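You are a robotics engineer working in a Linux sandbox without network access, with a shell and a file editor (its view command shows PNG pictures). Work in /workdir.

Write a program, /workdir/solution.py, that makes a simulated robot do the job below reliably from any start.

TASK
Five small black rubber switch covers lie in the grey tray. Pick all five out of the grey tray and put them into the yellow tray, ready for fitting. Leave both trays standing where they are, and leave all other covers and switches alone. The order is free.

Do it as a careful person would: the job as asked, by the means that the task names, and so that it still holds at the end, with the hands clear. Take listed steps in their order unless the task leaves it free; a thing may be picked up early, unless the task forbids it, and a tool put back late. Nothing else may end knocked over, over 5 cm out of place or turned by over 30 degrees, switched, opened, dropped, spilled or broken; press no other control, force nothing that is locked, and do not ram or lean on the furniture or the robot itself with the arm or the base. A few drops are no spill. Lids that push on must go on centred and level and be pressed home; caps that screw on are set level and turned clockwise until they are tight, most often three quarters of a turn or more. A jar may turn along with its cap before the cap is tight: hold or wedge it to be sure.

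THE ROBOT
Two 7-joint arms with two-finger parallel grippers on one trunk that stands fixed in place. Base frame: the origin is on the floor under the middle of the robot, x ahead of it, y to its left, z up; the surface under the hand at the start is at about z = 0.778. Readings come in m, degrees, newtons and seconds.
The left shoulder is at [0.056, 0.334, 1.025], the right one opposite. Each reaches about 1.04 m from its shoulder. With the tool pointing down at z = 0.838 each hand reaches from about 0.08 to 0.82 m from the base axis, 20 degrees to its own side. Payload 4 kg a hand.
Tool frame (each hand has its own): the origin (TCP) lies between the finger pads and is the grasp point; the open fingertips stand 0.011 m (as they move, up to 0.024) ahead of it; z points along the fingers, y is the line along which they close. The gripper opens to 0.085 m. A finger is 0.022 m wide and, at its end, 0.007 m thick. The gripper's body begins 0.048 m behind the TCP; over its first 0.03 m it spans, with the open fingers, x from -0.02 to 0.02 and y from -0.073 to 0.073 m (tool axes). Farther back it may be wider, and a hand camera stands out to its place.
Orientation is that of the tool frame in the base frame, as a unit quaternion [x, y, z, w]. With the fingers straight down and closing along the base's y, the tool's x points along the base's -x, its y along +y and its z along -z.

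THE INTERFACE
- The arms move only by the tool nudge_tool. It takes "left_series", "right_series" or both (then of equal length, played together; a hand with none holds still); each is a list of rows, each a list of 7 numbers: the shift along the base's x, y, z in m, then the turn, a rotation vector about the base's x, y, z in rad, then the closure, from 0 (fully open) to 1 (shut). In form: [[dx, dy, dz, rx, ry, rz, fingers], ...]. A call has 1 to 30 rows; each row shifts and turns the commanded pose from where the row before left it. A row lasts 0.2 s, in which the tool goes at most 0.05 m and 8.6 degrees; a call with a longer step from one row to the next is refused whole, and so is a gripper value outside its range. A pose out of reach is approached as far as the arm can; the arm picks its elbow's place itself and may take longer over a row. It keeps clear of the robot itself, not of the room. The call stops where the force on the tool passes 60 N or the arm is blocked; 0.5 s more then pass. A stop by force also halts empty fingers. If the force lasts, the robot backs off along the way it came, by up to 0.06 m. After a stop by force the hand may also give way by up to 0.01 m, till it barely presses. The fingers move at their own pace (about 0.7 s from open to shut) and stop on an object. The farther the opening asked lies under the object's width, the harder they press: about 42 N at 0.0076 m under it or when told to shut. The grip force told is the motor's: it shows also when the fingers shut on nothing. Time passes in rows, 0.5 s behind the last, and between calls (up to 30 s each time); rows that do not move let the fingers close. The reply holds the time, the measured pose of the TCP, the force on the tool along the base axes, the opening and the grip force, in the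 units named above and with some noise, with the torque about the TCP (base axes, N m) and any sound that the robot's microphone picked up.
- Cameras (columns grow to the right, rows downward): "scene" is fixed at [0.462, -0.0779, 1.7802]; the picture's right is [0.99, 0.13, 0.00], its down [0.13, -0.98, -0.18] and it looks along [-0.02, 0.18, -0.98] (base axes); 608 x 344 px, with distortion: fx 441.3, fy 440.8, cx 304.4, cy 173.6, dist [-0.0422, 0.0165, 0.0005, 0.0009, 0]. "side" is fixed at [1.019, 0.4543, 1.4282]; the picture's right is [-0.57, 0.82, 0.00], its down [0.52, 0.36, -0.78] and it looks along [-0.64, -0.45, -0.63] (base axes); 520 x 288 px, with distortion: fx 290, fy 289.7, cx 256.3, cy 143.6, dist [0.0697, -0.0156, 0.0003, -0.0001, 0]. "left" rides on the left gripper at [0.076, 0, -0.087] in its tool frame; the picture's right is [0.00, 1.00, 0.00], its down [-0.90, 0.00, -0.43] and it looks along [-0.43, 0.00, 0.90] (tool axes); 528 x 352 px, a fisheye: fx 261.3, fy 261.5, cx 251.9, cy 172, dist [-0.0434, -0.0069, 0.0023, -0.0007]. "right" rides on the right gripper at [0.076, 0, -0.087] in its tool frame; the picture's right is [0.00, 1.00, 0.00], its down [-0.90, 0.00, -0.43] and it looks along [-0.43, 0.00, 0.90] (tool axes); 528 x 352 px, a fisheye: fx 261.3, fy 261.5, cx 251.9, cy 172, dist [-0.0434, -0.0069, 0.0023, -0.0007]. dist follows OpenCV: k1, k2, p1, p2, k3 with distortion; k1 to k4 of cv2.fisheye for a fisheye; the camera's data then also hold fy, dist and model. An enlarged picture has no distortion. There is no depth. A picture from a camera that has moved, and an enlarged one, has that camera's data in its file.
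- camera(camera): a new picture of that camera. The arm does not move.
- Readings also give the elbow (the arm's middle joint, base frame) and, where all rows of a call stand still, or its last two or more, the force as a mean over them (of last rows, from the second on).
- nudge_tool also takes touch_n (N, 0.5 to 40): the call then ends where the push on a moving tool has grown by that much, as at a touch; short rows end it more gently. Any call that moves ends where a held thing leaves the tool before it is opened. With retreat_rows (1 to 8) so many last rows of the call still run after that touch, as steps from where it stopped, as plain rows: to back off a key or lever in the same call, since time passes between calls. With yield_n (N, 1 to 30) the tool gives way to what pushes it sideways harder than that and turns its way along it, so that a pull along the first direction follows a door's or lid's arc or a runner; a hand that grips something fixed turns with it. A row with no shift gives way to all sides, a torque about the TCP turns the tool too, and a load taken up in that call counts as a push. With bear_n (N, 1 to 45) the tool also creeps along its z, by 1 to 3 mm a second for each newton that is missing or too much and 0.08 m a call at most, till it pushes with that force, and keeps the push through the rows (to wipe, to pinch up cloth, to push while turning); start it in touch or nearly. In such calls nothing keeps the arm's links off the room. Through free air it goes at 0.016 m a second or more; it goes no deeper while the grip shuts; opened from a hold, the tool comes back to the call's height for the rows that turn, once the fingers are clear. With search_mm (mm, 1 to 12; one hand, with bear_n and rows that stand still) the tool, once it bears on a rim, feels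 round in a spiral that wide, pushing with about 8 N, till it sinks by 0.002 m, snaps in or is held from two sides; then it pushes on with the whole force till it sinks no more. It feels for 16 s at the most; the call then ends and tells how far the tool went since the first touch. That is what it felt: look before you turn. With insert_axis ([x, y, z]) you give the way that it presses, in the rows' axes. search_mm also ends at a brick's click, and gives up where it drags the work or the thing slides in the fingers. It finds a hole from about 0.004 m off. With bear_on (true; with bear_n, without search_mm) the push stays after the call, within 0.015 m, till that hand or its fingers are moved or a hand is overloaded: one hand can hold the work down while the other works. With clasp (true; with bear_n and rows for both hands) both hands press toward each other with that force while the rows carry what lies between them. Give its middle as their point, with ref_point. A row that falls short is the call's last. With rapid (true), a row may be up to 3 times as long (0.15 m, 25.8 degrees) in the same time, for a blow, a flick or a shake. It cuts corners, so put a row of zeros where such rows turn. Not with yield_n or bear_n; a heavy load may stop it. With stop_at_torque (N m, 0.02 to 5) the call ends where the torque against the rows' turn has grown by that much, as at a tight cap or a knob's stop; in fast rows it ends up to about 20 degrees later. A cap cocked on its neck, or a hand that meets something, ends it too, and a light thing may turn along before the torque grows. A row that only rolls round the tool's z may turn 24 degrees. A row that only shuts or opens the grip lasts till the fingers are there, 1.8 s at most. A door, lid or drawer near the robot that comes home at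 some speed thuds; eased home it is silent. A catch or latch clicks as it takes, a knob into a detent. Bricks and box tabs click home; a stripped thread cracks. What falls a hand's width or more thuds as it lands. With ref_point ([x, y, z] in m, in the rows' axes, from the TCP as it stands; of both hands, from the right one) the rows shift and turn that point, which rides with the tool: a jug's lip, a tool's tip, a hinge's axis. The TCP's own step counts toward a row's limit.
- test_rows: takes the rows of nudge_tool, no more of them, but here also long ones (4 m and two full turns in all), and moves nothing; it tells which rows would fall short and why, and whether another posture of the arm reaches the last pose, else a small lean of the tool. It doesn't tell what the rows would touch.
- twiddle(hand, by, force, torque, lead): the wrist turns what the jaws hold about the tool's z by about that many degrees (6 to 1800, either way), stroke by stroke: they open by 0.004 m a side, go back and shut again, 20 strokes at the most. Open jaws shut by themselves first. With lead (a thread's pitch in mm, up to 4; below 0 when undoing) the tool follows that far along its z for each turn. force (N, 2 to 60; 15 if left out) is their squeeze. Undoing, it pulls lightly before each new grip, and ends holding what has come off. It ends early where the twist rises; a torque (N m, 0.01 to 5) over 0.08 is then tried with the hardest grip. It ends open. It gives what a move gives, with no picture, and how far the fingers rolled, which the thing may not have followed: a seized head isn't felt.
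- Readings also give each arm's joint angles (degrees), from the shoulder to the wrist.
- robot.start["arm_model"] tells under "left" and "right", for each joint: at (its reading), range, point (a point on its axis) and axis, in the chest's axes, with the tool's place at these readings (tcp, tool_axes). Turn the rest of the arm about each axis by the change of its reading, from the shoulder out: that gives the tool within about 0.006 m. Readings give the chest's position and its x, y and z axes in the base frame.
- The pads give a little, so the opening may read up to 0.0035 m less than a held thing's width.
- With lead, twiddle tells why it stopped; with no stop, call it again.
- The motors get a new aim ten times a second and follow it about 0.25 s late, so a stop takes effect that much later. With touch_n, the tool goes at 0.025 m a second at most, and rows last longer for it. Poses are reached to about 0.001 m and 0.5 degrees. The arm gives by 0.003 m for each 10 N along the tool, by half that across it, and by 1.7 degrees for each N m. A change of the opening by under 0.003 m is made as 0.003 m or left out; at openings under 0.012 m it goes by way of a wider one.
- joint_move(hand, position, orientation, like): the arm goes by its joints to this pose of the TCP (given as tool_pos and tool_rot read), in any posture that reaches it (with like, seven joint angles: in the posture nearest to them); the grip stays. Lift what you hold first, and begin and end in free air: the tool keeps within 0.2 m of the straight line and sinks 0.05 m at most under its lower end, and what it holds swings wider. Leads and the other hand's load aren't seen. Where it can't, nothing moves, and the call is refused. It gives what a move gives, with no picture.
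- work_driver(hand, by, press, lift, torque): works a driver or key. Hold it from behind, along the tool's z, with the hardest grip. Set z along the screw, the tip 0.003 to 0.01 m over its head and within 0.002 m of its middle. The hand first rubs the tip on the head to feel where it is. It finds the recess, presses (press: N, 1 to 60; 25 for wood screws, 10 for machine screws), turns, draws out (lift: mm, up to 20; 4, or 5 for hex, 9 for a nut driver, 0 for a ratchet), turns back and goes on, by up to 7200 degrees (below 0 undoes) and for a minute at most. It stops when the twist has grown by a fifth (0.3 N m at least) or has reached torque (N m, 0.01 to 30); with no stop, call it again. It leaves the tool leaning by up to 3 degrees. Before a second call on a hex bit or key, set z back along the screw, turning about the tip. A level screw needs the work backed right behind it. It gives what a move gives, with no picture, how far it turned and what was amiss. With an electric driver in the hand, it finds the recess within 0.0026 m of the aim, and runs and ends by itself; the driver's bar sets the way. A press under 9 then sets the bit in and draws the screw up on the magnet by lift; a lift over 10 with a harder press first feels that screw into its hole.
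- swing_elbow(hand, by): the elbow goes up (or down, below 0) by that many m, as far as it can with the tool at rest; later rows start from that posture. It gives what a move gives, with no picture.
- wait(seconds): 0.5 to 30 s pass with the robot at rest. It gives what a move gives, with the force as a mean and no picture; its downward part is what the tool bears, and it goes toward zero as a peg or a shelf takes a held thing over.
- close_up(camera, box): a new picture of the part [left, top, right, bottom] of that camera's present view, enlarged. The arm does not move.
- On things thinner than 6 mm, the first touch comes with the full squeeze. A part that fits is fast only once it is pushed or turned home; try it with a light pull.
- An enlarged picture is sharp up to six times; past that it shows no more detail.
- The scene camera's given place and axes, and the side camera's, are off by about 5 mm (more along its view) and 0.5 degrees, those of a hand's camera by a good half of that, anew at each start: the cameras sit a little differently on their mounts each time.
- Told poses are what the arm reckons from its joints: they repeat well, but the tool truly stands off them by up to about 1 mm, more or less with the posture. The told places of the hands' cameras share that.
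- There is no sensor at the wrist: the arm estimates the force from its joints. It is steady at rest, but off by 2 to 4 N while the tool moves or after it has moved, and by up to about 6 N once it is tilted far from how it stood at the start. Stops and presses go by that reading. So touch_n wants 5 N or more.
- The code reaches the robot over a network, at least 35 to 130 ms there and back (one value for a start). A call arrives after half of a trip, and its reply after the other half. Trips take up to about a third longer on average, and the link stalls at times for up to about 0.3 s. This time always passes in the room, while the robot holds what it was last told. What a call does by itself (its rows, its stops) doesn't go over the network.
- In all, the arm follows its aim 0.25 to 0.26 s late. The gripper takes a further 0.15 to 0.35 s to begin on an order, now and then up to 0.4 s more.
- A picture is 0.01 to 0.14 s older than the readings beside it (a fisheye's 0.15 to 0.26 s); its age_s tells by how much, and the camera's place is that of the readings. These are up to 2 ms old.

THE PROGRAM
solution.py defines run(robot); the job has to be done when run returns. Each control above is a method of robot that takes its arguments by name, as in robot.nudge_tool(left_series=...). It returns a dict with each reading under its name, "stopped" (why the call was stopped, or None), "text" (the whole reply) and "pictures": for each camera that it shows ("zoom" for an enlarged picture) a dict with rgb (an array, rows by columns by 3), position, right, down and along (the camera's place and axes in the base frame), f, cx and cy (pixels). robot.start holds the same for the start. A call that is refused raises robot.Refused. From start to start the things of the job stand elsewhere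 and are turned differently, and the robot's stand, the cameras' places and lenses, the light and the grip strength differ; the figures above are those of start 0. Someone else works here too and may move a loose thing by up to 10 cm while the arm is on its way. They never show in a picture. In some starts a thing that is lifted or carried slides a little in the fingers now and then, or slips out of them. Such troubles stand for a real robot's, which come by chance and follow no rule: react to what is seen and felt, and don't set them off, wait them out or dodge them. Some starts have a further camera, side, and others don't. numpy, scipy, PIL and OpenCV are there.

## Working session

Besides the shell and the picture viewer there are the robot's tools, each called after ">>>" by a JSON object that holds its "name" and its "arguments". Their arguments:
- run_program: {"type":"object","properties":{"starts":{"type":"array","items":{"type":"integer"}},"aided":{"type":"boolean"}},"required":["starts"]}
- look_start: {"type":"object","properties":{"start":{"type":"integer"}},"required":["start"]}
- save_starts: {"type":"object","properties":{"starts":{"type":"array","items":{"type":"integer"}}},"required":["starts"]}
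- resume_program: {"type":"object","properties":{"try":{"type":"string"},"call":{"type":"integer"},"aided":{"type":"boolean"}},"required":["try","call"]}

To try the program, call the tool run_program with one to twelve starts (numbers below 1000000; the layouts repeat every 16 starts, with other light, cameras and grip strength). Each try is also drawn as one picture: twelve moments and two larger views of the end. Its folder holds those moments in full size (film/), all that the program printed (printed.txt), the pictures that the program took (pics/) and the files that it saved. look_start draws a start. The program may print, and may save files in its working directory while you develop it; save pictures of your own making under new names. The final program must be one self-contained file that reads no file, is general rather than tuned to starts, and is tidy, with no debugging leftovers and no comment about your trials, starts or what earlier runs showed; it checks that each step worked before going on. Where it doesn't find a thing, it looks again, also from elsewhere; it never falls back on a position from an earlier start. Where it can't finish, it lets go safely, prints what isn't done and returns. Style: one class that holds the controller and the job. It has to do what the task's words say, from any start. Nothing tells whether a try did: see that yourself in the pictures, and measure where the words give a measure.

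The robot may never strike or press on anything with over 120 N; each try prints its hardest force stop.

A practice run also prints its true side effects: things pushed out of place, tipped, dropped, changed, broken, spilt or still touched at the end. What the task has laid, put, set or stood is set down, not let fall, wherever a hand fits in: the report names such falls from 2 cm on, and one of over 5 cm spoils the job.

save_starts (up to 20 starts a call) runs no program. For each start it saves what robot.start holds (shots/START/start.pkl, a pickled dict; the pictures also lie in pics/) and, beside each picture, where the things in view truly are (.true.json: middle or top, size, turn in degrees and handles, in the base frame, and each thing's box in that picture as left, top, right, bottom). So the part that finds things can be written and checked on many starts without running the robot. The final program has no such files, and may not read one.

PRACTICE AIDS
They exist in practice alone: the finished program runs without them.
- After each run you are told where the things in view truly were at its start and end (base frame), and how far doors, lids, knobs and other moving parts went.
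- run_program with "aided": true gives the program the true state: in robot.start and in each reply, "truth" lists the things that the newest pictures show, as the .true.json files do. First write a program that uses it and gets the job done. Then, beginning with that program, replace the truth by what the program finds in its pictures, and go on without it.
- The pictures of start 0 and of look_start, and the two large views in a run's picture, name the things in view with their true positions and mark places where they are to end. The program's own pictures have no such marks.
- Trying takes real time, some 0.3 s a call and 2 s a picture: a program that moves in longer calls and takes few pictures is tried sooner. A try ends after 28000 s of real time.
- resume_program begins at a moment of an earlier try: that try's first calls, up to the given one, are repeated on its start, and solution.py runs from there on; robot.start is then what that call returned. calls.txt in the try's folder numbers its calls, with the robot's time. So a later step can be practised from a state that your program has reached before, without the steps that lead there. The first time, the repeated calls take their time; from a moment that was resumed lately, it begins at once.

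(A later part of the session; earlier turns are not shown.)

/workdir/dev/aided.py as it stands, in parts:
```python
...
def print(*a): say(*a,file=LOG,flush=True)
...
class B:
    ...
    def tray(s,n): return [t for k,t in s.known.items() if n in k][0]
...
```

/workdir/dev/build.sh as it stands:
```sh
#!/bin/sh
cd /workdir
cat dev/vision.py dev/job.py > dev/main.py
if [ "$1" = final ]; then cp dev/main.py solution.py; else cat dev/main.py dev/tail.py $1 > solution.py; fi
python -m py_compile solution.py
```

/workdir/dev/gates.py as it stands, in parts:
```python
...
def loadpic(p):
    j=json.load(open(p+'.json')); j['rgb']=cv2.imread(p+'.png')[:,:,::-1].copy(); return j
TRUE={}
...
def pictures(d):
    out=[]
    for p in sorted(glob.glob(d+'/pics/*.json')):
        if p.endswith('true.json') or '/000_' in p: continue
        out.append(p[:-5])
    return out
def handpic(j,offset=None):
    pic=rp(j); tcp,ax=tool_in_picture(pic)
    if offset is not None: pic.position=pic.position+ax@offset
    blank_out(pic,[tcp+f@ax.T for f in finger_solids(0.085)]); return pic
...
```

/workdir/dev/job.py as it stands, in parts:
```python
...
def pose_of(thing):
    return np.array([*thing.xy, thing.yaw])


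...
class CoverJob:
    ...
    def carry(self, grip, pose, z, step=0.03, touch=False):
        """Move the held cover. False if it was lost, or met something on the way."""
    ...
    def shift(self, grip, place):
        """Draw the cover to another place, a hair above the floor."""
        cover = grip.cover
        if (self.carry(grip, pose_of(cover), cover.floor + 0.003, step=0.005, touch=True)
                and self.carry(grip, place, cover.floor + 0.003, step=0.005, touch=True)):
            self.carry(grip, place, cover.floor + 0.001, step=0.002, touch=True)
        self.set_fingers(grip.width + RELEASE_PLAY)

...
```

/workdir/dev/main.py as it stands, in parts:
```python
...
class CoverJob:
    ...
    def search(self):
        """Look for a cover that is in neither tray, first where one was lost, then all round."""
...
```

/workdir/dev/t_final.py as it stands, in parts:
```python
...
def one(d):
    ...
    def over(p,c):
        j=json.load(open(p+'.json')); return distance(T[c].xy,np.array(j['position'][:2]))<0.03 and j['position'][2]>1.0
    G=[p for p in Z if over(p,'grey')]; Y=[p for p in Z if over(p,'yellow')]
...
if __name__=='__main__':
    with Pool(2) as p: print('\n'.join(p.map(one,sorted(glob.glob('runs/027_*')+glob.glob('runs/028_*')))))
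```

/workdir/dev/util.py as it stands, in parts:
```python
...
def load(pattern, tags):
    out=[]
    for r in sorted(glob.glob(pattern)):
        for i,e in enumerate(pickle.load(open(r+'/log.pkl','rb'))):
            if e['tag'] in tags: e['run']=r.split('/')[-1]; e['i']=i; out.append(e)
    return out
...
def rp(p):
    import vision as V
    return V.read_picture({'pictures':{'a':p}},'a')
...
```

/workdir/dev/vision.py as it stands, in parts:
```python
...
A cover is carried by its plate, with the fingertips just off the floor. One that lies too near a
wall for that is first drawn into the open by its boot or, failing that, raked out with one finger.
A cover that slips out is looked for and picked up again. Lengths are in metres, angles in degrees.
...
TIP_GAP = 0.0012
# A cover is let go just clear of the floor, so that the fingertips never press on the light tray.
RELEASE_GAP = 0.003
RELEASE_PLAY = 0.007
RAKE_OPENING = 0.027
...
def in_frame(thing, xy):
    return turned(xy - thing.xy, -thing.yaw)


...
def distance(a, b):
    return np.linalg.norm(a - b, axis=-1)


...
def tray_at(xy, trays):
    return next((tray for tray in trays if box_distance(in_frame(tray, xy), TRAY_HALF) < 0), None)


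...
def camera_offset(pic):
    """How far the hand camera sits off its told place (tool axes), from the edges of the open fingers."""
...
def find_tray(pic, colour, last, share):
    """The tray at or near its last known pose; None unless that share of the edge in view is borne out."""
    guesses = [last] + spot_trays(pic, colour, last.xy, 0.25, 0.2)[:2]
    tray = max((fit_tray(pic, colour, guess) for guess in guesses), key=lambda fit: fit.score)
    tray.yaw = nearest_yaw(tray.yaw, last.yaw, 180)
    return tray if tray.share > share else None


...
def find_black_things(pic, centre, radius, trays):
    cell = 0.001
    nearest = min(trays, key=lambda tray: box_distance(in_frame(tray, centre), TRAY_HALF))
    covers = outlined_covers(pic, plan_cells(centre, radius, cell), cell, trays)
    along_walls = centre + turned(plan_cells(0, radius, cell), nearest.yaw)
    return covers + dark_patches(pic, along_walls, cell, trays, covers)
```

View /workdir/runs/027_start208/film.png

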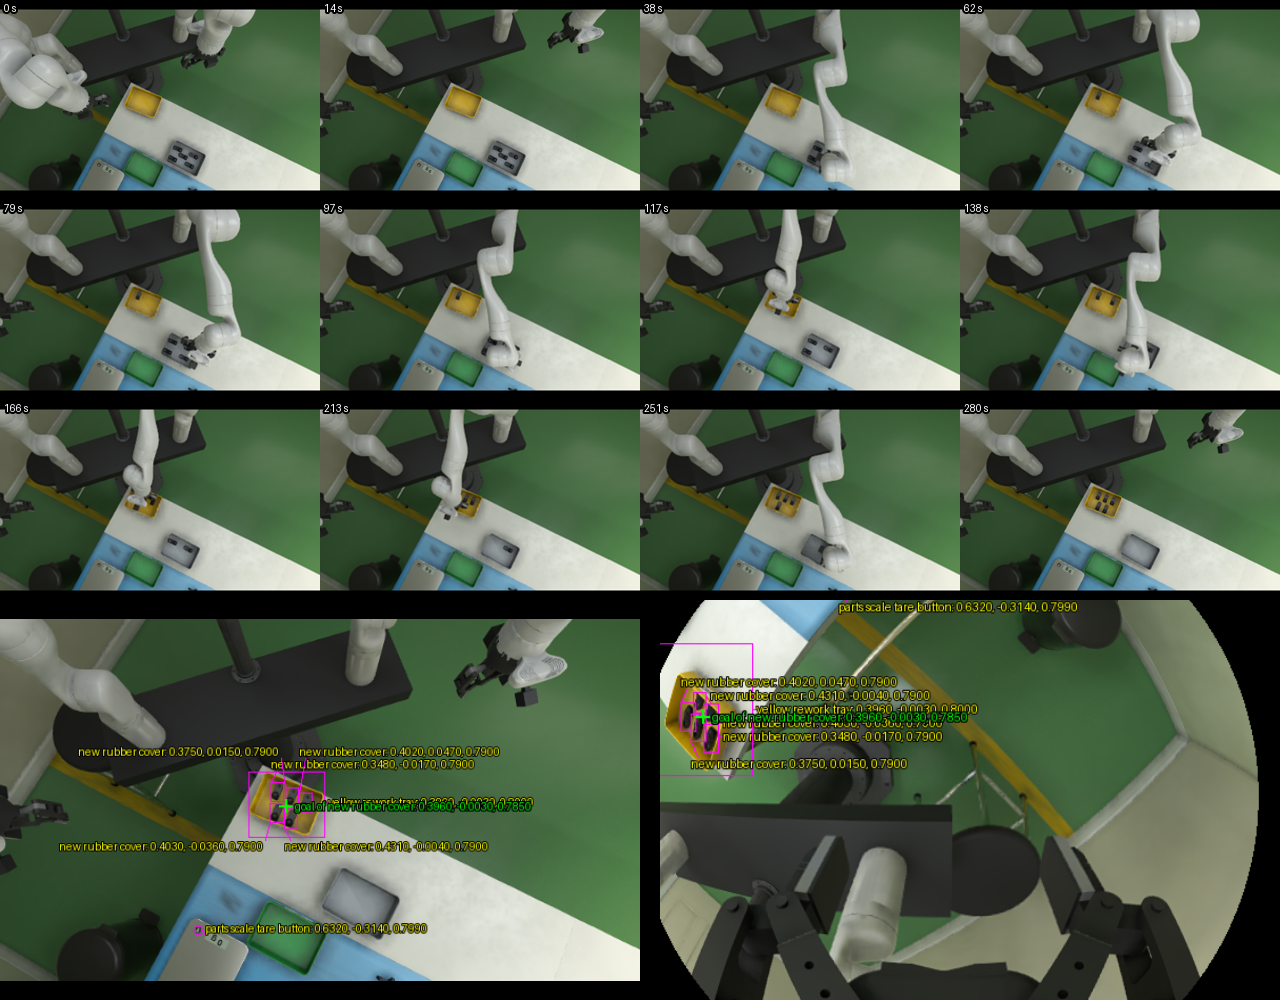

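```bash
cd /workdir && dev/build.sh && echo ok
```

```text
ok
```

>>> {"name": "run_program", "arguments": {"starts": [208,219], "aided": true}}

```text
start 208: the program ran to its end; ended at 271 s after 147 calls; force stops 0; side effects: none; picture: runs/029_start208/film.png
truly, at the start (base frame, m): new rubber cover middle [0.726, 0.103, 0.79], turned -133.0 degrees; yellow rework tray middle [0.396, -0.003, 0.8], turned 50.0 degrees; new rubber cover middle [0.741, 0.156, 0.79], turned -135.0 degrees; new rubber cover middle [0.682, 0.091, 0.79], turned -133.0 degrees; new rubber cover middle [0.778, 0.119, 0.79], turned -135.0 degrees; new rubber cover middle [0.72, 0.049, 0.79], turned -135.0 degrees; parts scale tare button middle [0.632, -0.314, 0.799], slid to -0.0 (shut 0.0, open 0.002)
truly, at the end (base frame, m): new rubber cover middle [0.348, -0.018, 0.79], turned 140.0 degrees; yellow rework tray middle [0.396, -0.003, 0.8], turned 50.0 degrees; new rubber cover middle [0.43, -0.004, 0.79], turned 140.0 degrees; new rubber cover middle [0.405, -0.038, 0.79], turned 140.0 degrees; new rubber cover middle [0.403, 0.047, 0.79], turned 140.0 degrees; new rubber cover middle [0.375, 0.014, 0.79], turned 140.0 degrees; parts scale tare button middle [0.632, -0.314, 0.799], slid to -0.0 (shut 0.0, open 0.002)
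truly, parts that move: parts scale tare button slides from 0 (shut) to 2 (open) mm: -0 at the start, -0 to -0 on the way, -0 at the end; count reset button slides from 0 (shut) to 4 (open) mm: -0 at the start, -0 to -0 on the way, -0 at the end; cover's boot slides from 0 (shut) to 4 (open) mm: 0 at the start, 0 to 0 on the way, 0 at the end
Done: all 5 covers lie in the yellow tray.
calls 147 time 271.2 leads 0 misses 1 doubts 0

start 219: the program ran to its end; ended at 272 s after 141 calls; force stops 0; side effects: none; picture: runs/029_start219/film.png
truly, at the start (base frame, m): new rubber cover middle [0.726, 0.103, 0.79], turned -133.0 degrees; yellow rework tray middle [0.451, -0.089, 0.8], turned -65.0 degrees; new rubber cover middle [0.741, 0.156, 0.79], turned -135.0 degrees; new rubber cover middle [0.682, 0.091, 0.79], turned -133.0 degrees; new rubber cover middle [0.778, 0.119, 0.79], turned -135.0 degrees; new rubber cover middle [0.72, 0.048, 0.79], turned -135.0 degrees; green OK tray middle [0.718, -0.103, 0.802], turned -135.0 degrees; parts scale tare button middle [0.632, -0.314, 0.799], slid to -0.0 (shut 0.0, open 0.002); cover's boot middle [0.751, 0.165, 0.8], slid to 0.0 (shut 0.0, open 0.004); cover's boot middle [0.736, 0.113, 0.8], slid to 0.0 (shut 0.0, open 0.004); cover's boot middle [0.729, 0.058, 0.8], slid to 0.0 (shut 0.0, open 0.004); grey counting tray middle [0.735, 0.113, 0.8], turned -135.0 degrees; cover's boot middle [0.788, 0.129, 0.8], slid to 0.0 (shut 0.0, open 0.004); parts scale middle [0.732, -0.336, 0.789], turned -135.0 degrees
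truly, at the end (base frame, m): new rubber cover middle [0.445, -0.14, 0.79], turned -155.0 degrees; yellow rework tray middle [0.451, -0.089, 0.8], turned -65.0 degrees; new rubber cover middle [0.466, -0.06, 0.79], turned -154.0 degrees; new rubber cover middle [0.485, -0.098, 0.79], turned -155.0 degrees; new rubber cover middle [0.409, -0.064, 0.79], turned -155.0 degrees; new rubber cover middle [0.427, -0.101, 0.79], turned -154.0 degrees; parts scale tare button middle [0.632, -0.314, 0.799], slid to -0.0 (shut 0.0, open 0.002); cover's boot middle [0.457, -0.134, 0.8], slid to 0.0 (shut 0.0, open 0.004)
truly, parts that move: parts scale tare button slides from 0 (shut) to 2 (open) mm: -0 at the start, -0 to -0 on the way, -0 at the end; cover's boot slides from 0 (shut) to 4 (open) mm: 0 at the start, 0 to 0 on the way, 0 at the end; start button slides from 0 (shut) to 4 (open) mm: -0 at the start, -0 to -0 on the way, -0 at the end; tester's air valve turns from 0 (shut) to 90 (open) degrees: 90 at the start, 90 to 90 on the way, 90 at the end; count reset button slides from 0 (shut) to 4 (open) mm: -0 at the start, -0 to -0 on the way, -0 at the end
Done: all 5 covers lie in the yellow tray.
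calls 141 time 272.1 leads 0 misses 0 doubts 0
```

```bash
cd /workdir && for s in 208 219; do echo == $s; grep -E "^[0-9]+ (inspect grey|plan [csr])" runs/029_start$s/log.txt | cut -c1-140 | sed 's/score.*//' | head -9; done; awk '$1>=29 && $1<=46' runs/029_start208/log.txt | grep "^    [0-9]" | cut -c1-200; ls runs/027_start208/pics | grep png | sed -n 10,24p | tr '\n' ' '
```

```text
== 208
9 inspect grey [0.7368 0.1128] 45.0 
13 inspect grey [0.737  0.1128] 45.0 
13 plan carry grip at [-0.004  0.   ] turn 0 lean -3 w 0.022 op 0.036 h 0.0018 merit 0.0044 cover [0.7281 0.1025] 226 up 1 -> None
29 inspect grey [0.7375 0.1128] 45.2 
29 plan shift grip at [-0.014  0.   ] turn 270 lean -12 w 0.010 op 0.024 h 0.0140 merit 0.0069 cover [0.78   0.1185] 225 up 1 -> [  0.735   
40 inspect grey [0.738 0.113] 45.2 
40 plan carry grip at [0.002 0.   ] turn 0 lean -3 w 0.022 op 0.036 h 0.0018 merit 0.0050 cover [0.7361 0.104 ] 224 up 1 -> None
56 inspect grey [0.738  0.1128] 45.2 
56 plan shift grip at [-0.014  0.   ] turn 270 lean -6 w 0.010 op 0.024 h 0.0140 merit 0.0069 cover [0.7225 0.0475] 225 up 1 -> [  0.7375   
== 219
9 inspect grey [0.736  0.1128] 45.2 
13 inspect grey [0.7363 0.1128] 45.2 
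13 plan carry grip at [-0.004  0.   ] turn 0 lean 0 w 0.022 op 0.036 h 0.0012 merit 0.0053 cover [0.7273 0.1026] 227 up 1 -> None
29 inspect grey [0.7365 0.1128] 45.2 
29 plan shift grip at [-0.014  0.   ] turn 270 lean -12 w 0.010 op 0.024 h 0.0140 merit 0.0069 cover [0.7791 0.1185] 225 up 1 -> [  0.7341  
40 inspect grey [0.7365 0.1128] 45.2 
40 plan carry grip at [0.002 0.   ] turn 0 lean -3 w 0.022 op 0.036 h 0.0018 merit 0.0050 cover [0.7348 0.1036] 225 up 1 -> None
56 inspect grey [0.7373 0.1125] 45.2 
56 plan shift grip at [-0.014  0.   ] turn 270 lean -6 w 0.010 op 0.024 h 0.0140 merit 0.0069 cover [0.7215 0.0475] 225 up 1 -> [  0.7365   
    30 take 66.8 [0.7867, 0.131, 0.8615] F [-0.7, -0.9, -0.4] w 0.0243 j [11, 66, -6, 30, -1, 74, 33] 
    32 take 69.7 [0.7862, 0.132, 0.8202] F [1.3, 0.5, 0.8] w 0.0243 j [11, 68, -6, 34, -1, 68, 33] 
    33 take 71.2 [0.7865, 0.1316, 0.8208] F [-0.2, 0.2, 1.6] w 0.0102 j [11, 68, -6, 32, -1, 69, 33] 
    34 shift 72.3 [0.786, 0.1325, 0.8219] F [0.3, -0.2, 0.0] w 0.0102 j [11, 68, -6, 34, -1, 68, 33] 
    35 shift 75.3 [0.7414, 0.1163, 0.8231] F [1.2, 0.4, 0.3] w 0.0102 j [12, 60, -6, 50, -1, 60, 31] 
    36 shift 76.6 [0.7416, 0.1172, 0.8208] F [0.4, 0.5, 0.6] w 0.0102 j [12, 60, -6, 50, -1, 59, 31] 
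    37 shift 78.0 [0.7416, 0.1172, 0.8208] F [0.1, 0.6, 0.2] w 0.0166 j [12, 60, -6, 50, -1, 59, 31] 
    38 inspect 79.5 [0.7419, 0.117, 0.8606] F [-0.8, 0.0, 0.4] w 0.0166 j [12, 58, -6, 48, -1, 64, 31] 
    39 inspect 81.1 [0.6968, 0.1524, 0.9223] F [-1.8, -0.2, 1.8] w 0.0851 j [11, 46, -5, 60, -3, 63, 32] 
    41 take 85.7 [0.7335, 0.1019, 0.8613] F [0.2, 1.9, 1.1] w 0.0365 j [23, 67, 17, 26, -13, 86, -60] 
    43 take 89.0 [0.734, 0.1018, 0.8073] F [1.5, -0.2, 0.6] w 0.0365 j [24, 70, 17, 31, -13, 79, -60] 
    44 take 90.5 [0.734, 0.1018, 0.8073] F [1.1, -0.1, 1.1] w 0.0224 j [24, 70, 17, 31, -13, 79, -60] 
    45 deliver 92.3 [0.7336, 0.1021, 0.8564] F [0.1, 0.4, 0.9] w 0.0224 j [23, 68, 17, 24, -13, 87, -60] 
    46 deliver 95.7 [0.3973, 0.0184, 0.8569] F [1.0, -0.2, 0.6] w 0.0224 j [39, 31, -5, 103, 4, 43, -6] 
017_zoom.png 020_zoom.png 026_left.png 035_zoom.png 038_zoom.png 040_zoom.png 052_zoom.png 054_zoom.png 057_zoom.png 068_zoom.png 071_zoom.png 078_left.png 086_zoom.png 089_zoom.png 091_zoom.png 
```

```bash
cd /workdir && cat > dev/t_drag.py <<'E'
import sys,os; sys.path.insert(0,'/workdir/dev'); os.chdir('/workdir')
from gates import *
def one(d,show=False):
    s=int(d.split('start')[1]); T=TRUE[s%16]; out=[]; off=None; last=T['grey']; prev=None
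    for p in pictures(d):
        if not p.endswith('zoom'): continue
        j=json.load(open(p+'.json'))
        if not (distance(T['grey'].xy,np.array(j['position'][:2]))<0.07 and j['position'][2]>1.0): continue
        if off is None: off,_=camera_offset(rp(loadpic(p)))
        pic=handpic(loadpic(p),off); t=find_tray(pic,'grey',last,0)
        if show:
            th=[x for x in find_black_things(pic,t.xy,0.11,[t]) if tray_at(x.xy,[t])]
            out.append('%s %s %s'%(p[-8:-5],t.xy,[tuple(np.round(1000*in_frame(t,x.xy)).astype(int).tolist()) for x in th]))
        elif prev is not None and distance(t.xy,prev.xy)>0.002: out.append('%s:%s'%(p[-8:-5],np.round(1000*(t.xy-prev.xy)).astype(int)))
        prev=last=t
    return d[5:]+(' \n' if show else ' ')+('\n' if show else ' ').join(out)
if __name__=='__main__':
    if sys.argv[1]=='show':
        for d in sys.argv[2:]: print('\n'.join(one(d,True).split('\n')[:8]))
    else:
        with Pool(2) as p: print('\n'.join(r for r in p.map(one,sys.argv[1:]) if ':' in r))
E
python dev/t_drag.py show runs/027_start208 runs/028_start219; python dev/t_drag.py runs/022* runs/023* runs/025* runs/027* runs/028* runs/029*
```

```text
027_start208 
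012 [0.7367 0.1128] [(-34, 26), (13, 1), (57, 35), (54, -22), (-34, -26)]
017 [0.7367 0.1128] [(-34, 26), (14, 1), (57, 35), (54, -22), (-34, -26)]
038 [0.7375 0.1123] [(-34, 26), (57, 35), (54, -22), (-33, -26)]
052 [0.695  0.0998] [(-32, 25), (57, 35), (-34, -26), (53, -21)]
054 [0.695  0.0995] [(-32, 25), (57, 35), (53, -21), (-34, -26)]
068 [0.6942 0.098 ] [(7, 9), (57, 35), (54, -21), (-34, -25)]
089 [0.6945 0.0978] [(57, 35), (54, -21), (-34, -25)]
028_start219 
013 [0.736  0.1128] [(13, 1), (-34, 26), (57, 35), (53, -22), (-34, -26)]
018 [0.7362 0.1128] [(14, 1), (-34, 26), (57, 35), (54, -22), (-34, -26)]
038 [0.7372 0.1128] [(-34, 26), (57, 35), (54, -21), (-34, -26)]
052 [0.7135 0.1057] [(-14, 16), (57, 35), (-34, -26), (54, -21)]
054 [0.7137 0.1057] [(-14, 16), (57, 35), (53, -21), (-34, -26)]
075 [0.7142 0.1052] [(57, 35), (53, -21), (-34, -26)]
088 [0.7145 0.1057] [(6, 15), (53, -21), (-34, -26)]
023_start107 053:[-2  1]
023_start109 053:[10 10]
023_start112 053:[-26  -8]
025_start132 053:[-23  -8] 120:[ 2 -1]
027_start208 052:[-43 -12]
028_start219 052:[-24  -7]
```

```bash
cd /workdir && awk '$1>=29 && $1<=42' runs/025_start132/log.txt | grep -E "^(    )?[0-9]" | cut -c1-150; python dev/t_drag.py show runs/023_start109 | head -7; python - <<'E'
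import re,glob,numpy as np
L=[]
for f in glob.glob('runs/02[4-9]*/log.txt'):
    rows=[(m[1],float(m[2]),float(m[3])) for m in (re.match(r'    \d+ (\w+) [\d.]+ \[.*?, .*?, ([\d.]+)\] F \[.*?, .*?, (.*?)\]',l) for l in open(f)) if m]
    for a,b,c in zip(rows,rows[1:],rows[2:]):
        if a[0]=='take' and b[0]=='shift' and c[0]=='shift': L.append((1000*(b[1]-a[1]),1000*(c[1]-a[1])))
L=np.array(L); print(len(L),'lift achieved (mm): min/5%/median',np.percentile(L,[0,5,50],axis=0).round(1).T)
E
```

```text
29 inspect grey [0.7027 0.0785] 45.0 score 0.84 cam [ 1.4  2.3 -0.6] 0.92
29 plan shift grip at [-0.014  0.   ] turn 270 lean -6 w 0.010 op 0.024 h 0.0140 merit 0.0069 cover [0.746  0.0841] 225 up 1 -> [  0.701    0.0691 224
    30 take 66.4 [0.754, 0.0951, 0.86] F [2.5, -1.0, 1.2] w 0.0239 j [14, 69, -16, 24, 12, 82, 24] 
31 still_there RESULT True
    32 take 69.1 [0.7537, 0.096, 0.821] F [2.1, -0.1, -0.5] w 0.0239 j [14, 70, -16, 29, 12, 76, 24] 
    33 take 70.7 [0.754, 0.0958, 0.8221] F [1.3, -0.5, 1.5] w 0.0103 j [14, 70, -16, 29, 12, 76, 24] 
33 take RESULT True
    34 shift 71.9 [0.7539, 0.0958, 0.8221] F [1.0, -1.3, 1.1] w 0.0103 j [14, 70, -15, 29, 12, 77, 24] 
    35 shift 74.9 [0.7088, 0.0811, 0.8224] F [1.4, -0.2, -1.6] w 0.0103 j [14, 62, -18, 47, 14, 67, 19] 
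    36 shift 76.0 [0.7095, 0.0806, 0.8219] F [-0.1, -0.4, -1.0] w 0.0103 j [14, 62, -18, 47, 14, 67, 19] 
    37 shift 77.6 [0.7096, 0.0806, 0.8219] F [0.1, -0.4, -1.0] w 0.0167 j [14, 62, -18, 47, 14, 67, 19] 
37 shift RESULT None
37 plan RESULT None
    38 inspect 79.0 [0.7099, 0.0804, 0.8607] F [-0.2, 0.7, -0.7] w 0.0167 j [14, 60, -18, 44, 14, 72, 19] 
    39 inspect 80.5 [0.6623, 0.1187, 0.9225] F [0.2, -0.6, -0.1] w 0.0851 j [7, 45, -21, 67, 11, 60, 20] 
    41 inspect 82.2 [0.6398, 0.1109, 0.9221] F [0.5, -0.1, -0.1] w 0.0851 j [7, 42, -21, 72, 11, 57, 19] 
42 inspect grey [0.6795 0.0707] 45.0 score 0.83 cam [ 1.4  2.3 -0.6] 0.92
42 plan carry grip at [0. 0.] turn 270 lean 0 w 0.050 op 0.064 h 0.0012 merit 0.0039 cover [0.7025 0.0691] 225 up 1 -> None
023_start109 
013 [0.7012 0.0775] [(-34, 26), (14, 1), (57, 35), (54, -21), (-33, -25)]
018 [0.7015 0.0775] [(-34, 26), (14, 1), (57, 35), (54, -21), (-34, -25)]
039 [0.7015 0.0772] [(-34, 26), (57, 35), (54, -21), (-34, -25)]
053 [0.711 0.087] [(-1, 17), (56, 35), (55, -21), (-33, -25)]
067 [0.712  0.0862] [(9, 7), (55, 35), (55, -21), (-33, -25)]
087 [0.7125 0.0857] [(55, 36), (55, -21), (-33, -25)]
50 lift achieved (mm): min/5%/median [[0.  0.1 1.9]
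 [0.3 1.4 2.4]]
```

```bash
cd /workdir && python - <<'E'
v=open('dev/vision.py').read(); j=open('dev/job.py').read()
def rep(s,a,b):
    assert s.count(a)==1,(s.count(a),a); return s.replace(a,b)
v=rep(v,'''# A cover is let go just clear of the floor, so that the fingertips never press on the light tray.
RELEASE_GAP = 0.003
''','''# A held cover is kept off the floor, where its rubber would drag the light tray, and let go just above it.
SHIFT_GAP = 0.009
RELEASE_GAP = 0.003
''')
v=rep(v,'first drawn into the open by its boot','first lifted into the open by its boot')
j=rep(j,'''        """Draw the cover to another place, a hair above the floor."""
        cover = grip.cover
        if (self.carry(grip, pose_of(cover), cover.floor + 0.003, step=0.005, touch=True)
                and self.carry(grip, place, cover.floor + 0.003, step=0.005, touch=True)):
            self.carry(grip, place, cover.floor + 0.001, step=0.002, touch=True)
''','''        """Move the held cover to a place near by, a little above the floor, and let go."""
        cover = grip.cover
        for pose, gap in ((pose_of(cover), SHIFT_GAP), (place, SHIFT_GAP), (place, RELEASE_GAP)):
            if not self.carry(grip, pose, cover.floor + gap, step=0.004, touch=True):
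                break
''')
open('dev/vision.py','w').write(v); open('dev/job.py','w').write(j)
E
dev/build.sh && echo ok
```

```text
ok
```

>>> {"name": "run_program", "arguments": {"starts": [208,219,132,109,112], "aided": true}}

```text
start 208: the program ran to its end; ended at 261 s after 141 calls; force stops 0; side effects: none; picture: runs/030_start208/film.png
truly, at the start (base frame, m): new rubber cover middle [0.726, 0.103, 0.79], turned -133.0 degrees; yellow rework tray middle [0.396, -0.003, 0.8], turned 50.0 degrees; new rubber cover middle [0.741, 0.156, 0.79], turned -135.0 degrees; new rubber cover middle [0.682, 0.091, 0.79], turned -133.0 degrees; new rubber cover middle [0.778, 0.119, 0.79], turned -135.0 degrees; new rubber cover middle [0.72, 0.049, 0.79], turned -135.0 degrees; parts scale tare button middle [0.632, -0.314, 0.799], slid to -0.0 (shut 0.0, open 0.002)
truly, at the end (base frame, m): new rubber cover middle [0.349, -0.018, 0.79], turned 140.0 degrees; yellow rework tray middle [0.396, -0.003, 0.8], turned 50.0 degrees; new rubber cover middle [0.43, -0.004, 0.79], turned 141.0 degrees; new rubber cover middle [0.404, -0.036, 0.79], turned 140.0 degrees; new rubber cover middle [0.403, 0.046, 0.79], turned 140.0 degrees; new rubber cover middle [0.377, 0.014, 0.79], turned 140.0 degrees; parts scale tare button middle [0.632, -0.314, 0.799], slid to -0.0 (shut 0.0, open 0.002)
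truly, parts that move: parts scale tare button slides from 0 (shut) to 2 (open) mm: -0 at the start, -0 to -0 on the way, -0 at the end; count reset button slides from 0 (shut) to 4 (open) mm: -0 at the start, -0 to -0 on the way, -0 at the end; cover's boot slides from 0 (shut) to 4 (open) mm: 0 at the start, 0 to 0 on the way, 0 at the end
Done: all 5 covers lie in the yellow tray.
calls 141 time 261.1 leads 0 misses 0 doubts 0

start 219: the program ran to its end; ended at 274 s after 141 calls; force stops 0; side effects: none; picture: runs/030_start219/film.png
truly, at the start (base frame, m): new rubber cover middle [0.726, 0.103, 0.79], turned -133.0 degrees; yellow rework tray middle [0.451, -0.089, 0.8], turned -65.0 degrees; new rubber cover middle [0.741, 0.156, 0.79], turned -135.0 degrees; new rubber cover middle [0.682, 0.091, 0.79], turned -133.0 degrees; new rubber cover middle [0.778, 0.119, 0.79], turned -135.0 degrees; new rubber cover middle [0.72, 0.048, 0.79], turned -135.0 degrees; green OK tray middle [0.718, -0.103, 0.802], turned -135.0 degrees; parts scale tare button middle [0.632, -0.314, 0.799], slid to -0.0 (shut 0.0, open 0.002); cover's boot middle [0.751, 0.165, 0.8], slid to 0.0 (shut 0.0, open 0.004); cover's boot middle [0.736, 0.113, 0.8], slid to 0.0 (shut 0.0, open 0.004); cover's boot middle [0.729, 0.058, 0.8], slid to 0.0 (shut 0.0, open 0.004); grey counting tray middle [0.735, 0.113, 0.8], turned -135.0 degrees; cover's boot middle [0.788, 0.129, 0.8], slid to 0.0 (shut 0.0, open 0.004); parts scale middle [0.732, -0.336, 0.789], turned -135.0 degrees
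truly, at the end (base frame, m): new rubber cover middle [0.444, -0.139, 0.79], turned -155.0 degrees; yellow rework tray middle [0.451, -0.089, 0.8], turned -65.0 degrees; new rubber cover middle [0.466, -0.06, 0.79], turned -155.0 degrees; new rubber cover middle [0.485, -0.097, 0.79], turned -155.0 degrees; new rubber cover middle [0.409, -0.064, 0.79], turned -155.0 degrees; new rubber cover middle [0.427, -0.101, 0.79], turned -155.0 degrees; parts scale tare button middle [0.632, -0.314, 0.799], slid to -0.0 (shut 0.0, open 0.002); cover's boot middle [0.457, -0.133, 0.8], slid to 0.0 (shut 0.0, open 0.004)
truly, parts that move: parts scale tare button slides from 0 (shut) to 2 (open) mm: -0 at the start, -0 to -0 on the way, -0 at the end; cover's boot slides from 0 (shut) to 4 (open) mm: 0 at the start, 0 to 0 on the way, 0 at the end; start button slides from 0 (shut) to 4 (open) mm: -0 at the start, -0 to -0 on the way, -0 at the end; count reset button slides from 0 (shut) to 4 (open) mm: -0 at the start, -0 to -0 on the way, -0 at the end; tester's air valve turns from 0 (shut) to 90 (open) degrees: 90 at the start, 90 to 90 on the way, 90 at the end
Done: all 5 covers lie in the yellow tray.
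calls 141 time 274.3 leads 0 misses 0 doubts 0

start 132: the program ran to its end; ended at 263 s after 141 calls; force stops 0; side effects: none; picture: runs/030_start132/film.png
truly, at the start (base frame, m): new rubber cover middle [0.691, 0.068, 0.79], turned -133.0 degrees; yellow rework tray middle [0.447, -0.124, 0.8], turned 47.0 degrees; new rubber cover middle [0.706, 0.121, 0.79], turned -135.0 degrees; new rubber cover middle [0.647, 0.055, 0.79], turned -133.0 degrees; new rubber cover middle [0.743, 0.084, 0.79], turned -135.0 degrees; new rubber cover middle [0.684, 0.013, 0.79], turned -135.0 degrees; parts scale tare button middle [0.597, -0.349, 0.799], slid to -0.0 (shut 0.0, open 0.002); grey counting tray middle [0.7, 0.078, 0.8], turned -135.0 degrees; green OK tray middle [0.682, -0.138, 0.802], turned -135.0 degrees; parts scale middle [0.697, -0.371, 0.789], turned -135.0 degrees; tester's air valve middle [0.85, -0.221, 0.968], turned to 90.0 degrees (shut 0.0, open 90.0)
truly, at the end (base frame, m): new rubber cover middle [0.4, -0.136, 0.79], turned 137.0 degrees; yellow rework tray middle [0.447, -0.124, 0.8], turned 47.0 degrees; new rubber cover middle [0.481, -0.128, 0.79], turned 137.0 degrees; new rubber cover middle [0.453, -0.158, 0.79], turned 137.0 degrees; new rubber cover middle [0.456, -0.076, 0.79], turned 136.0 degrees; new rubber cover middle [0.428, -0.106, 0.79], turned 137.0 degrees; parts scale tare button middle [0.597, -0.349, 0.799], slid to -0.0 (shut 0.0, open 0.002); cover's boot middle [0.463, -0.168, 0.8], slid to 0.0 (shut 0.0, open 0.004); cover's boot middle [0.41, -0.146, 0.8], slid to 0.0 (shut 0.0, open 0.004)
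truly, parts that move: parts scale tare button slides from 0 (shut) to 2 (open) mm: -0 at the start, -0 to -0 on the way, -0 at the end; tester's air valve turns from 0 (shut) to 90 (open) degrees: 90 at the start, 90 to 90 on the way, 90 at the end; count reset button slides from 0 (shut) to 4 (open) mm: -0 at the start, -0 to -0 on the way, -0 at the end; start button slides from 0 (shut) to 4 (open) mm: -0 at the start, -0 to -0 on the way, -0 at the end; tester's power switch turns from 0 (shut) to 90 (open) degrees: 90 at the start, 90 to 90 on the way, 90 at the end; cover's boot slides from 0 (shut) to 4 (open) mm: 0 at the start, 0 to 0 on the way, 0 at the end
Done: all 5 covers lie in the yellow tray.
calls 141 time 262.9 leads 0 misses 0 doubts 0

start 109: the program ran to its end; ended at 261 s after 141 calls; force stops 0; side effects: none; picture: runs/030_start109/film.png
truly, at the start (base frame, m): new rubber cover middle [0.691, 0.068, 0.79], turned -133.0 degrees; yellow rework tray middle [0.473, -0.012, 0.8], turned -63.0 degrees; new rubber cover middle [0.706, 0.12, 0.79], turned -135.0 degrees; new rubber cover middle [0.647, 0.055, 0.79], turned -133.0 degrees; new rubber cover middle [0.743, 0.084, 0.79], turned -135.0 degrees; new rubber cover middle [0.684, 0.013, 0.79], turned -135.0 degrees; grey counting tray middle [0.7, 0.078, 0.8], turned -135.0 degrees; green OK tray middle [0.682, -0.138, 0.802], turned -135.0 degrees; parts scale tare button middle [0.597, -0.349, 0.799], slid to -0.0 (shut 0.0, open 0.002); tester's air valve middle [0.85, -0.221, 0.968], turned to 90.0 degrees (shut 0.0, open 90.0)
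truly, at the end (base frame, m): new rubber cover middle [0.469, -0.063, 0.79], turned -153.0 degrees; yellow rework tray middle [0.473, -0.012, 0.8], turned -63.0 degrees; new rubber cover middle [0.489, 0.017, 0.79], turned -154.0 degrees; new rubber cover middle [0.508, -0.021, 0.79], turned -154.0 degrees; new rubber cover middle [0.431, 0.012, 0.79], turned 27.0 degrees; new rubber cover middle [0.45, -0.027, 0.79], turned -152.0 degrees; parts scale tare button middle [0.597, -0.349, 0.799], slid to -0.0 (shut 0.0, open 0.002)
truly, parts that move: parts scale tare button slides from 0 (shut) to 2 (open) mm: -0 at the start, -0 to -0 on the way, -0 at the end; tester's air valve turns from 0 (shut) to 90 (open) degrees: 90 at the start, 90 to 90 on the way, 90 at the end; count reset button slides from 0 (shut) to 4 (open) mm: -0 at the start, -0 to -0 on the way, -0 at the end; start button slides from 0 (shut) to 4 (open) mm: -0 at the start, -0 to -0 on the way, -0 at the end; tester's power switch turns from 0 (shut) to 90 (open) degrees: 90 at the start, 90 to 90 on the way, 90 at the end; cover's boot slides from 0 (shut) to 4 (open) mm: 0 at the start, 0 to 0 on the way, 0 at the end
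Done: all 5 covers lie in the yellow tray.
calls 141 time 261.5 leads 0 misses 0 doubts 0

start 112: the program ran to its end; ended at 288 s after 152 calls; force stops 0; side effects: none; picture: runs/030_start112/film.png
truly, at the start (base frame, m): new rubber cover middle [0.726, 0.103, 0.79], turned -133.0 degrees; yellow rework tray middle [0.396, -0.003, 0.8], turned 50.0 degrees; new rubber cover middle [0.741, 0.156, 0.79], turned -135.0 degrees; new rubber cover middle [0.682, 0.091, 0.79], turned -133.0 degrees; new rubber cover middle [0.778, 0.119, 0.79], turned -135.0 degrees; new rubber cover middle [0.72, 0.049, 0.79], turned -135.0 degrees; parts scale tare button middle [0.632, -0.314, 0.799], slid to -0.0 (shut 0.0, open 0.002); grey counting tray middle [0.735, 0.113, 0.8], turned -135.0 degrees; green OK tray middle [0.718, -0.102, 0.802], turned -135.0 degrees
truly, at the end (base frame, m): new rubber cover middle [0.349, -0.018, 0.79], turned 141.0 degrees; yellow rework tray middle [0.396, -0.003, 0.8], turned 50.0 degrees; new rubber cover middle [0.431, -0.005, 0.79], turned 140.0 degrees; new rubber cover middle [0.403, -0.038, 0.79], turned 140.0 degrees; new rubber cover middle [0.402, 0.044, 0.79], turned 139.0 degrees; new rubber cover middle [0.376, 0.014, 0.79], turned 140.0 degrees; parts scale tare button middle [0.632, -0.314, 0.799], slid to -0.0 (shut 0.0, open 0.002)
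truly, parts that move: parts scale tare button slides from 0 (shut) to 2 (open) mm: -0 at the start, -0 to -0 on the way, -0 at the end; count reset button slides from 0 (shut) to 4 (open) mm: -0 at the start, -0 to -0 on the way, -0 at the end; tester's air valve turns from 0 (shut) to 90 (open) degrees: 90 at the start, 90 to 90 on the way, 90 at the end; start button slides from 0 (shut) to 4 (open) mm: -0 at the start, -0 to -0 on the way, -0 at the end; tester's power switch turns from 0 (shut) to 90 (open) degrees: 90 at the start, 90 to 90 on the way, 90 at the end; cover's boot slides from 0 (shut) to 4 (open) mm: 0 at the start, 0 to 0.4 on the way, 0 at the end
Done: all 5 covers lie in the yellow tray.
calls 152 time 287.9 leads 0 misses 0 doubts 0
```

```bash
cd /workdir && cat > dev/t_lift.py <<'E'
import re,glob,sys,numpy as np
L=[]
for f in [d+'/log.txt' for d in sys.argv[1:]]:
    rows=[(m[1],float(m[2]),float(m[3]),float(m[4])) for m in (re.match(r'    \d+ (\w+) [\d.]+ \[.*?, .*?, ([\d.]+)\] F \[.*?, .*?, (.*?)\] w ([\d.]+)',l) for l in open(f)) if m]
    for a,b,c,d in zip(rows,rows[1:],rows[2:],rows[3:]):
        if a[0]=='take' and b[0]==c[0]==d[0]=='shift': L.append((1000*(b[1]-a[1]),1000*(c[1]-a[1]),1000*(d[1]-a[1]),1000*d[3]))
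    G=[np.array(re.search(r'\[(.*?)\]',l)[1].split(),float) for l in open(f) if re.match(r'\d+ inspect grey',l)]
    print(f[5:-8],'grey drift %.1f mm'%(1000*np.linalg.norm(G[-1]-G[0])),'stops',sum('stopped' in l for l in open(f)))
L=np.array(L); print(len(L),'lift, after move, at release, width: min/median/max\n',np.percentile(L,[0,50,100],axis=0).round(1).T)
E
python dev/t_lift.py runs/030*; grep -E "^[0-9]+ plan [csr]" runs/030_start112/log.txt | cut -c1-150 | head -6
```

```text
030_start109 grey drift 5.5 mm stops 0
030_start112 grey drift 4.8 mm stops 0
030_start132 grey drift 2.3 mm stops 0
030_start208 grey drift 3.8 mm stops 0
030_start219 grey drift 2.2 mm stops 0
21 lift, after move, at release, width: min/median/max
 [[ 5.7  7.4  9.2]
 [ 6.5  8.3  8.9]
 [ 0.7  2.5  3.4]
 [ 9.1 10.3 10.5]]
13 plan carry grip at [-0.004  0.   ] turn 0 lean 0 w 0.022 op 0.036 h 0.0012 merit 0.0053 cover [0.7276 0.1024] 227 up 1 -> None
29 plan shift grip at [-0.014  0.   ] turn 270 lean -12 w 0.010 op 0.024 h 0.0140 merit 0.0069 cover [0.7795 0.1179] 225 up 1 -> [  0.7345   0.1029 22
40 plan carry grip at [0.002 0.   ] turn 0 lean -3 w 0.022 op 0.036 h 0.0018 merit 0.0050 cover [0.7345 0.1031] 224 up 1 -> None
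56 plan shift grip at [-0.014  0.   ] turn 270 lean -6 w 0.010 op 0.024 h 0.0140 merit 0.0069 cover [0.7227 0.0467] 225 up 1 -> [  0.7377   0.1017 224
67 plan shift grip at [-0.014  0.   ] turn 0 lean -9 w 0.010 op 0.024 h 0.0140 merit 0.0069 cover [0.7394 0.1035] 225 up 1 -> [  0.7394   0.0985 225. 
78 plan carry grip at [0.002 0.   ] turn 0 lean -6 w 0.022 op 0.036 h 0.0023 merit 0.0041 cover [0.7414 0.099 ] 225 up 1 -> None
```

```bash
cd /workdir && grep -B7 -A1 "take RESULT False" runs/029_start208/log.txt | cut -c1-210; grep -A12 "take RESULT False" runs/029_start208/log.txt | grep -E "inspect grey|plan [csr]" | cut -c1-150
```

```text
94 inspect grey [0.7395 0.1123] 45.5 score 0.86 cam [ 1.5  2.1 -2.2] 0.94
      [-0.046  0.014] 181 up 1 half [0.025 0.011] sc 0.76 err [ 1.2 -0.8] dyaw 0 tilt 0
      [0.0341 0.0256] 177 up 1 half [0.025 0.011] sc 0.63 err [ 2.1 -1.5] dyaw -2 tilt 0
94 plan carry grip at [0.002 0.   ] turn 0 lean 0 w 0.022 op 0.036 h 0.0012 merit 0.0059 cover [0.6972 0.0892] 226 up 1 -> None
    95 take 181.9 [0.6959, 0.0884, 0.8612] F [2.0, -0.3, 1.6] w 0.0365 j [25, 62, 16, 38, -14, 81, -62] 
96 still_there RESULT True
    97 take 183.7 [0.6956, 0.0879, 0.8427] F [0.2, 0.4, -0.2] w 0.0365 j [25, 63, 16, 40, -14, 79, -62] ['stopped in row 5 (left hand): the force on the tool changed by as much as was asked; the c']
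97 take RESULT False
97 plan RESULT None
100 inspect grey [0.7392 0.1125] 45.3 score 0.87 cam [ 1.5  2.1 -2.2] 0.94
100 plan carry grip at [0.014 0.   ] turn 0 lean 0 w 0.022 op 0.036 h 0.0012 merit 0.0047 cover [0.6969 0.0896] 226 up 1 -> None
```

```bash
cd /workdir && dev/build.sh final && cp dev/vision.py dev/vision_v4.py && cp dev/job.py dev/job_v4.py && wc -l solution.py && awk 'length>120' solution.py | wc -l; grep -nE "open\(|pickle|truth|_log" solution.py; sed -i "s#sorted(glob.glob('runs/027_\*')+glob.glob('runs/028_\*'))#sys.argv[1:]#; s#j\['position'\]\[:2\]))<0.03 #j['position'][:2]))<0.07 #" dev/t_final.py
```

```text
1023 solution.py
0
```

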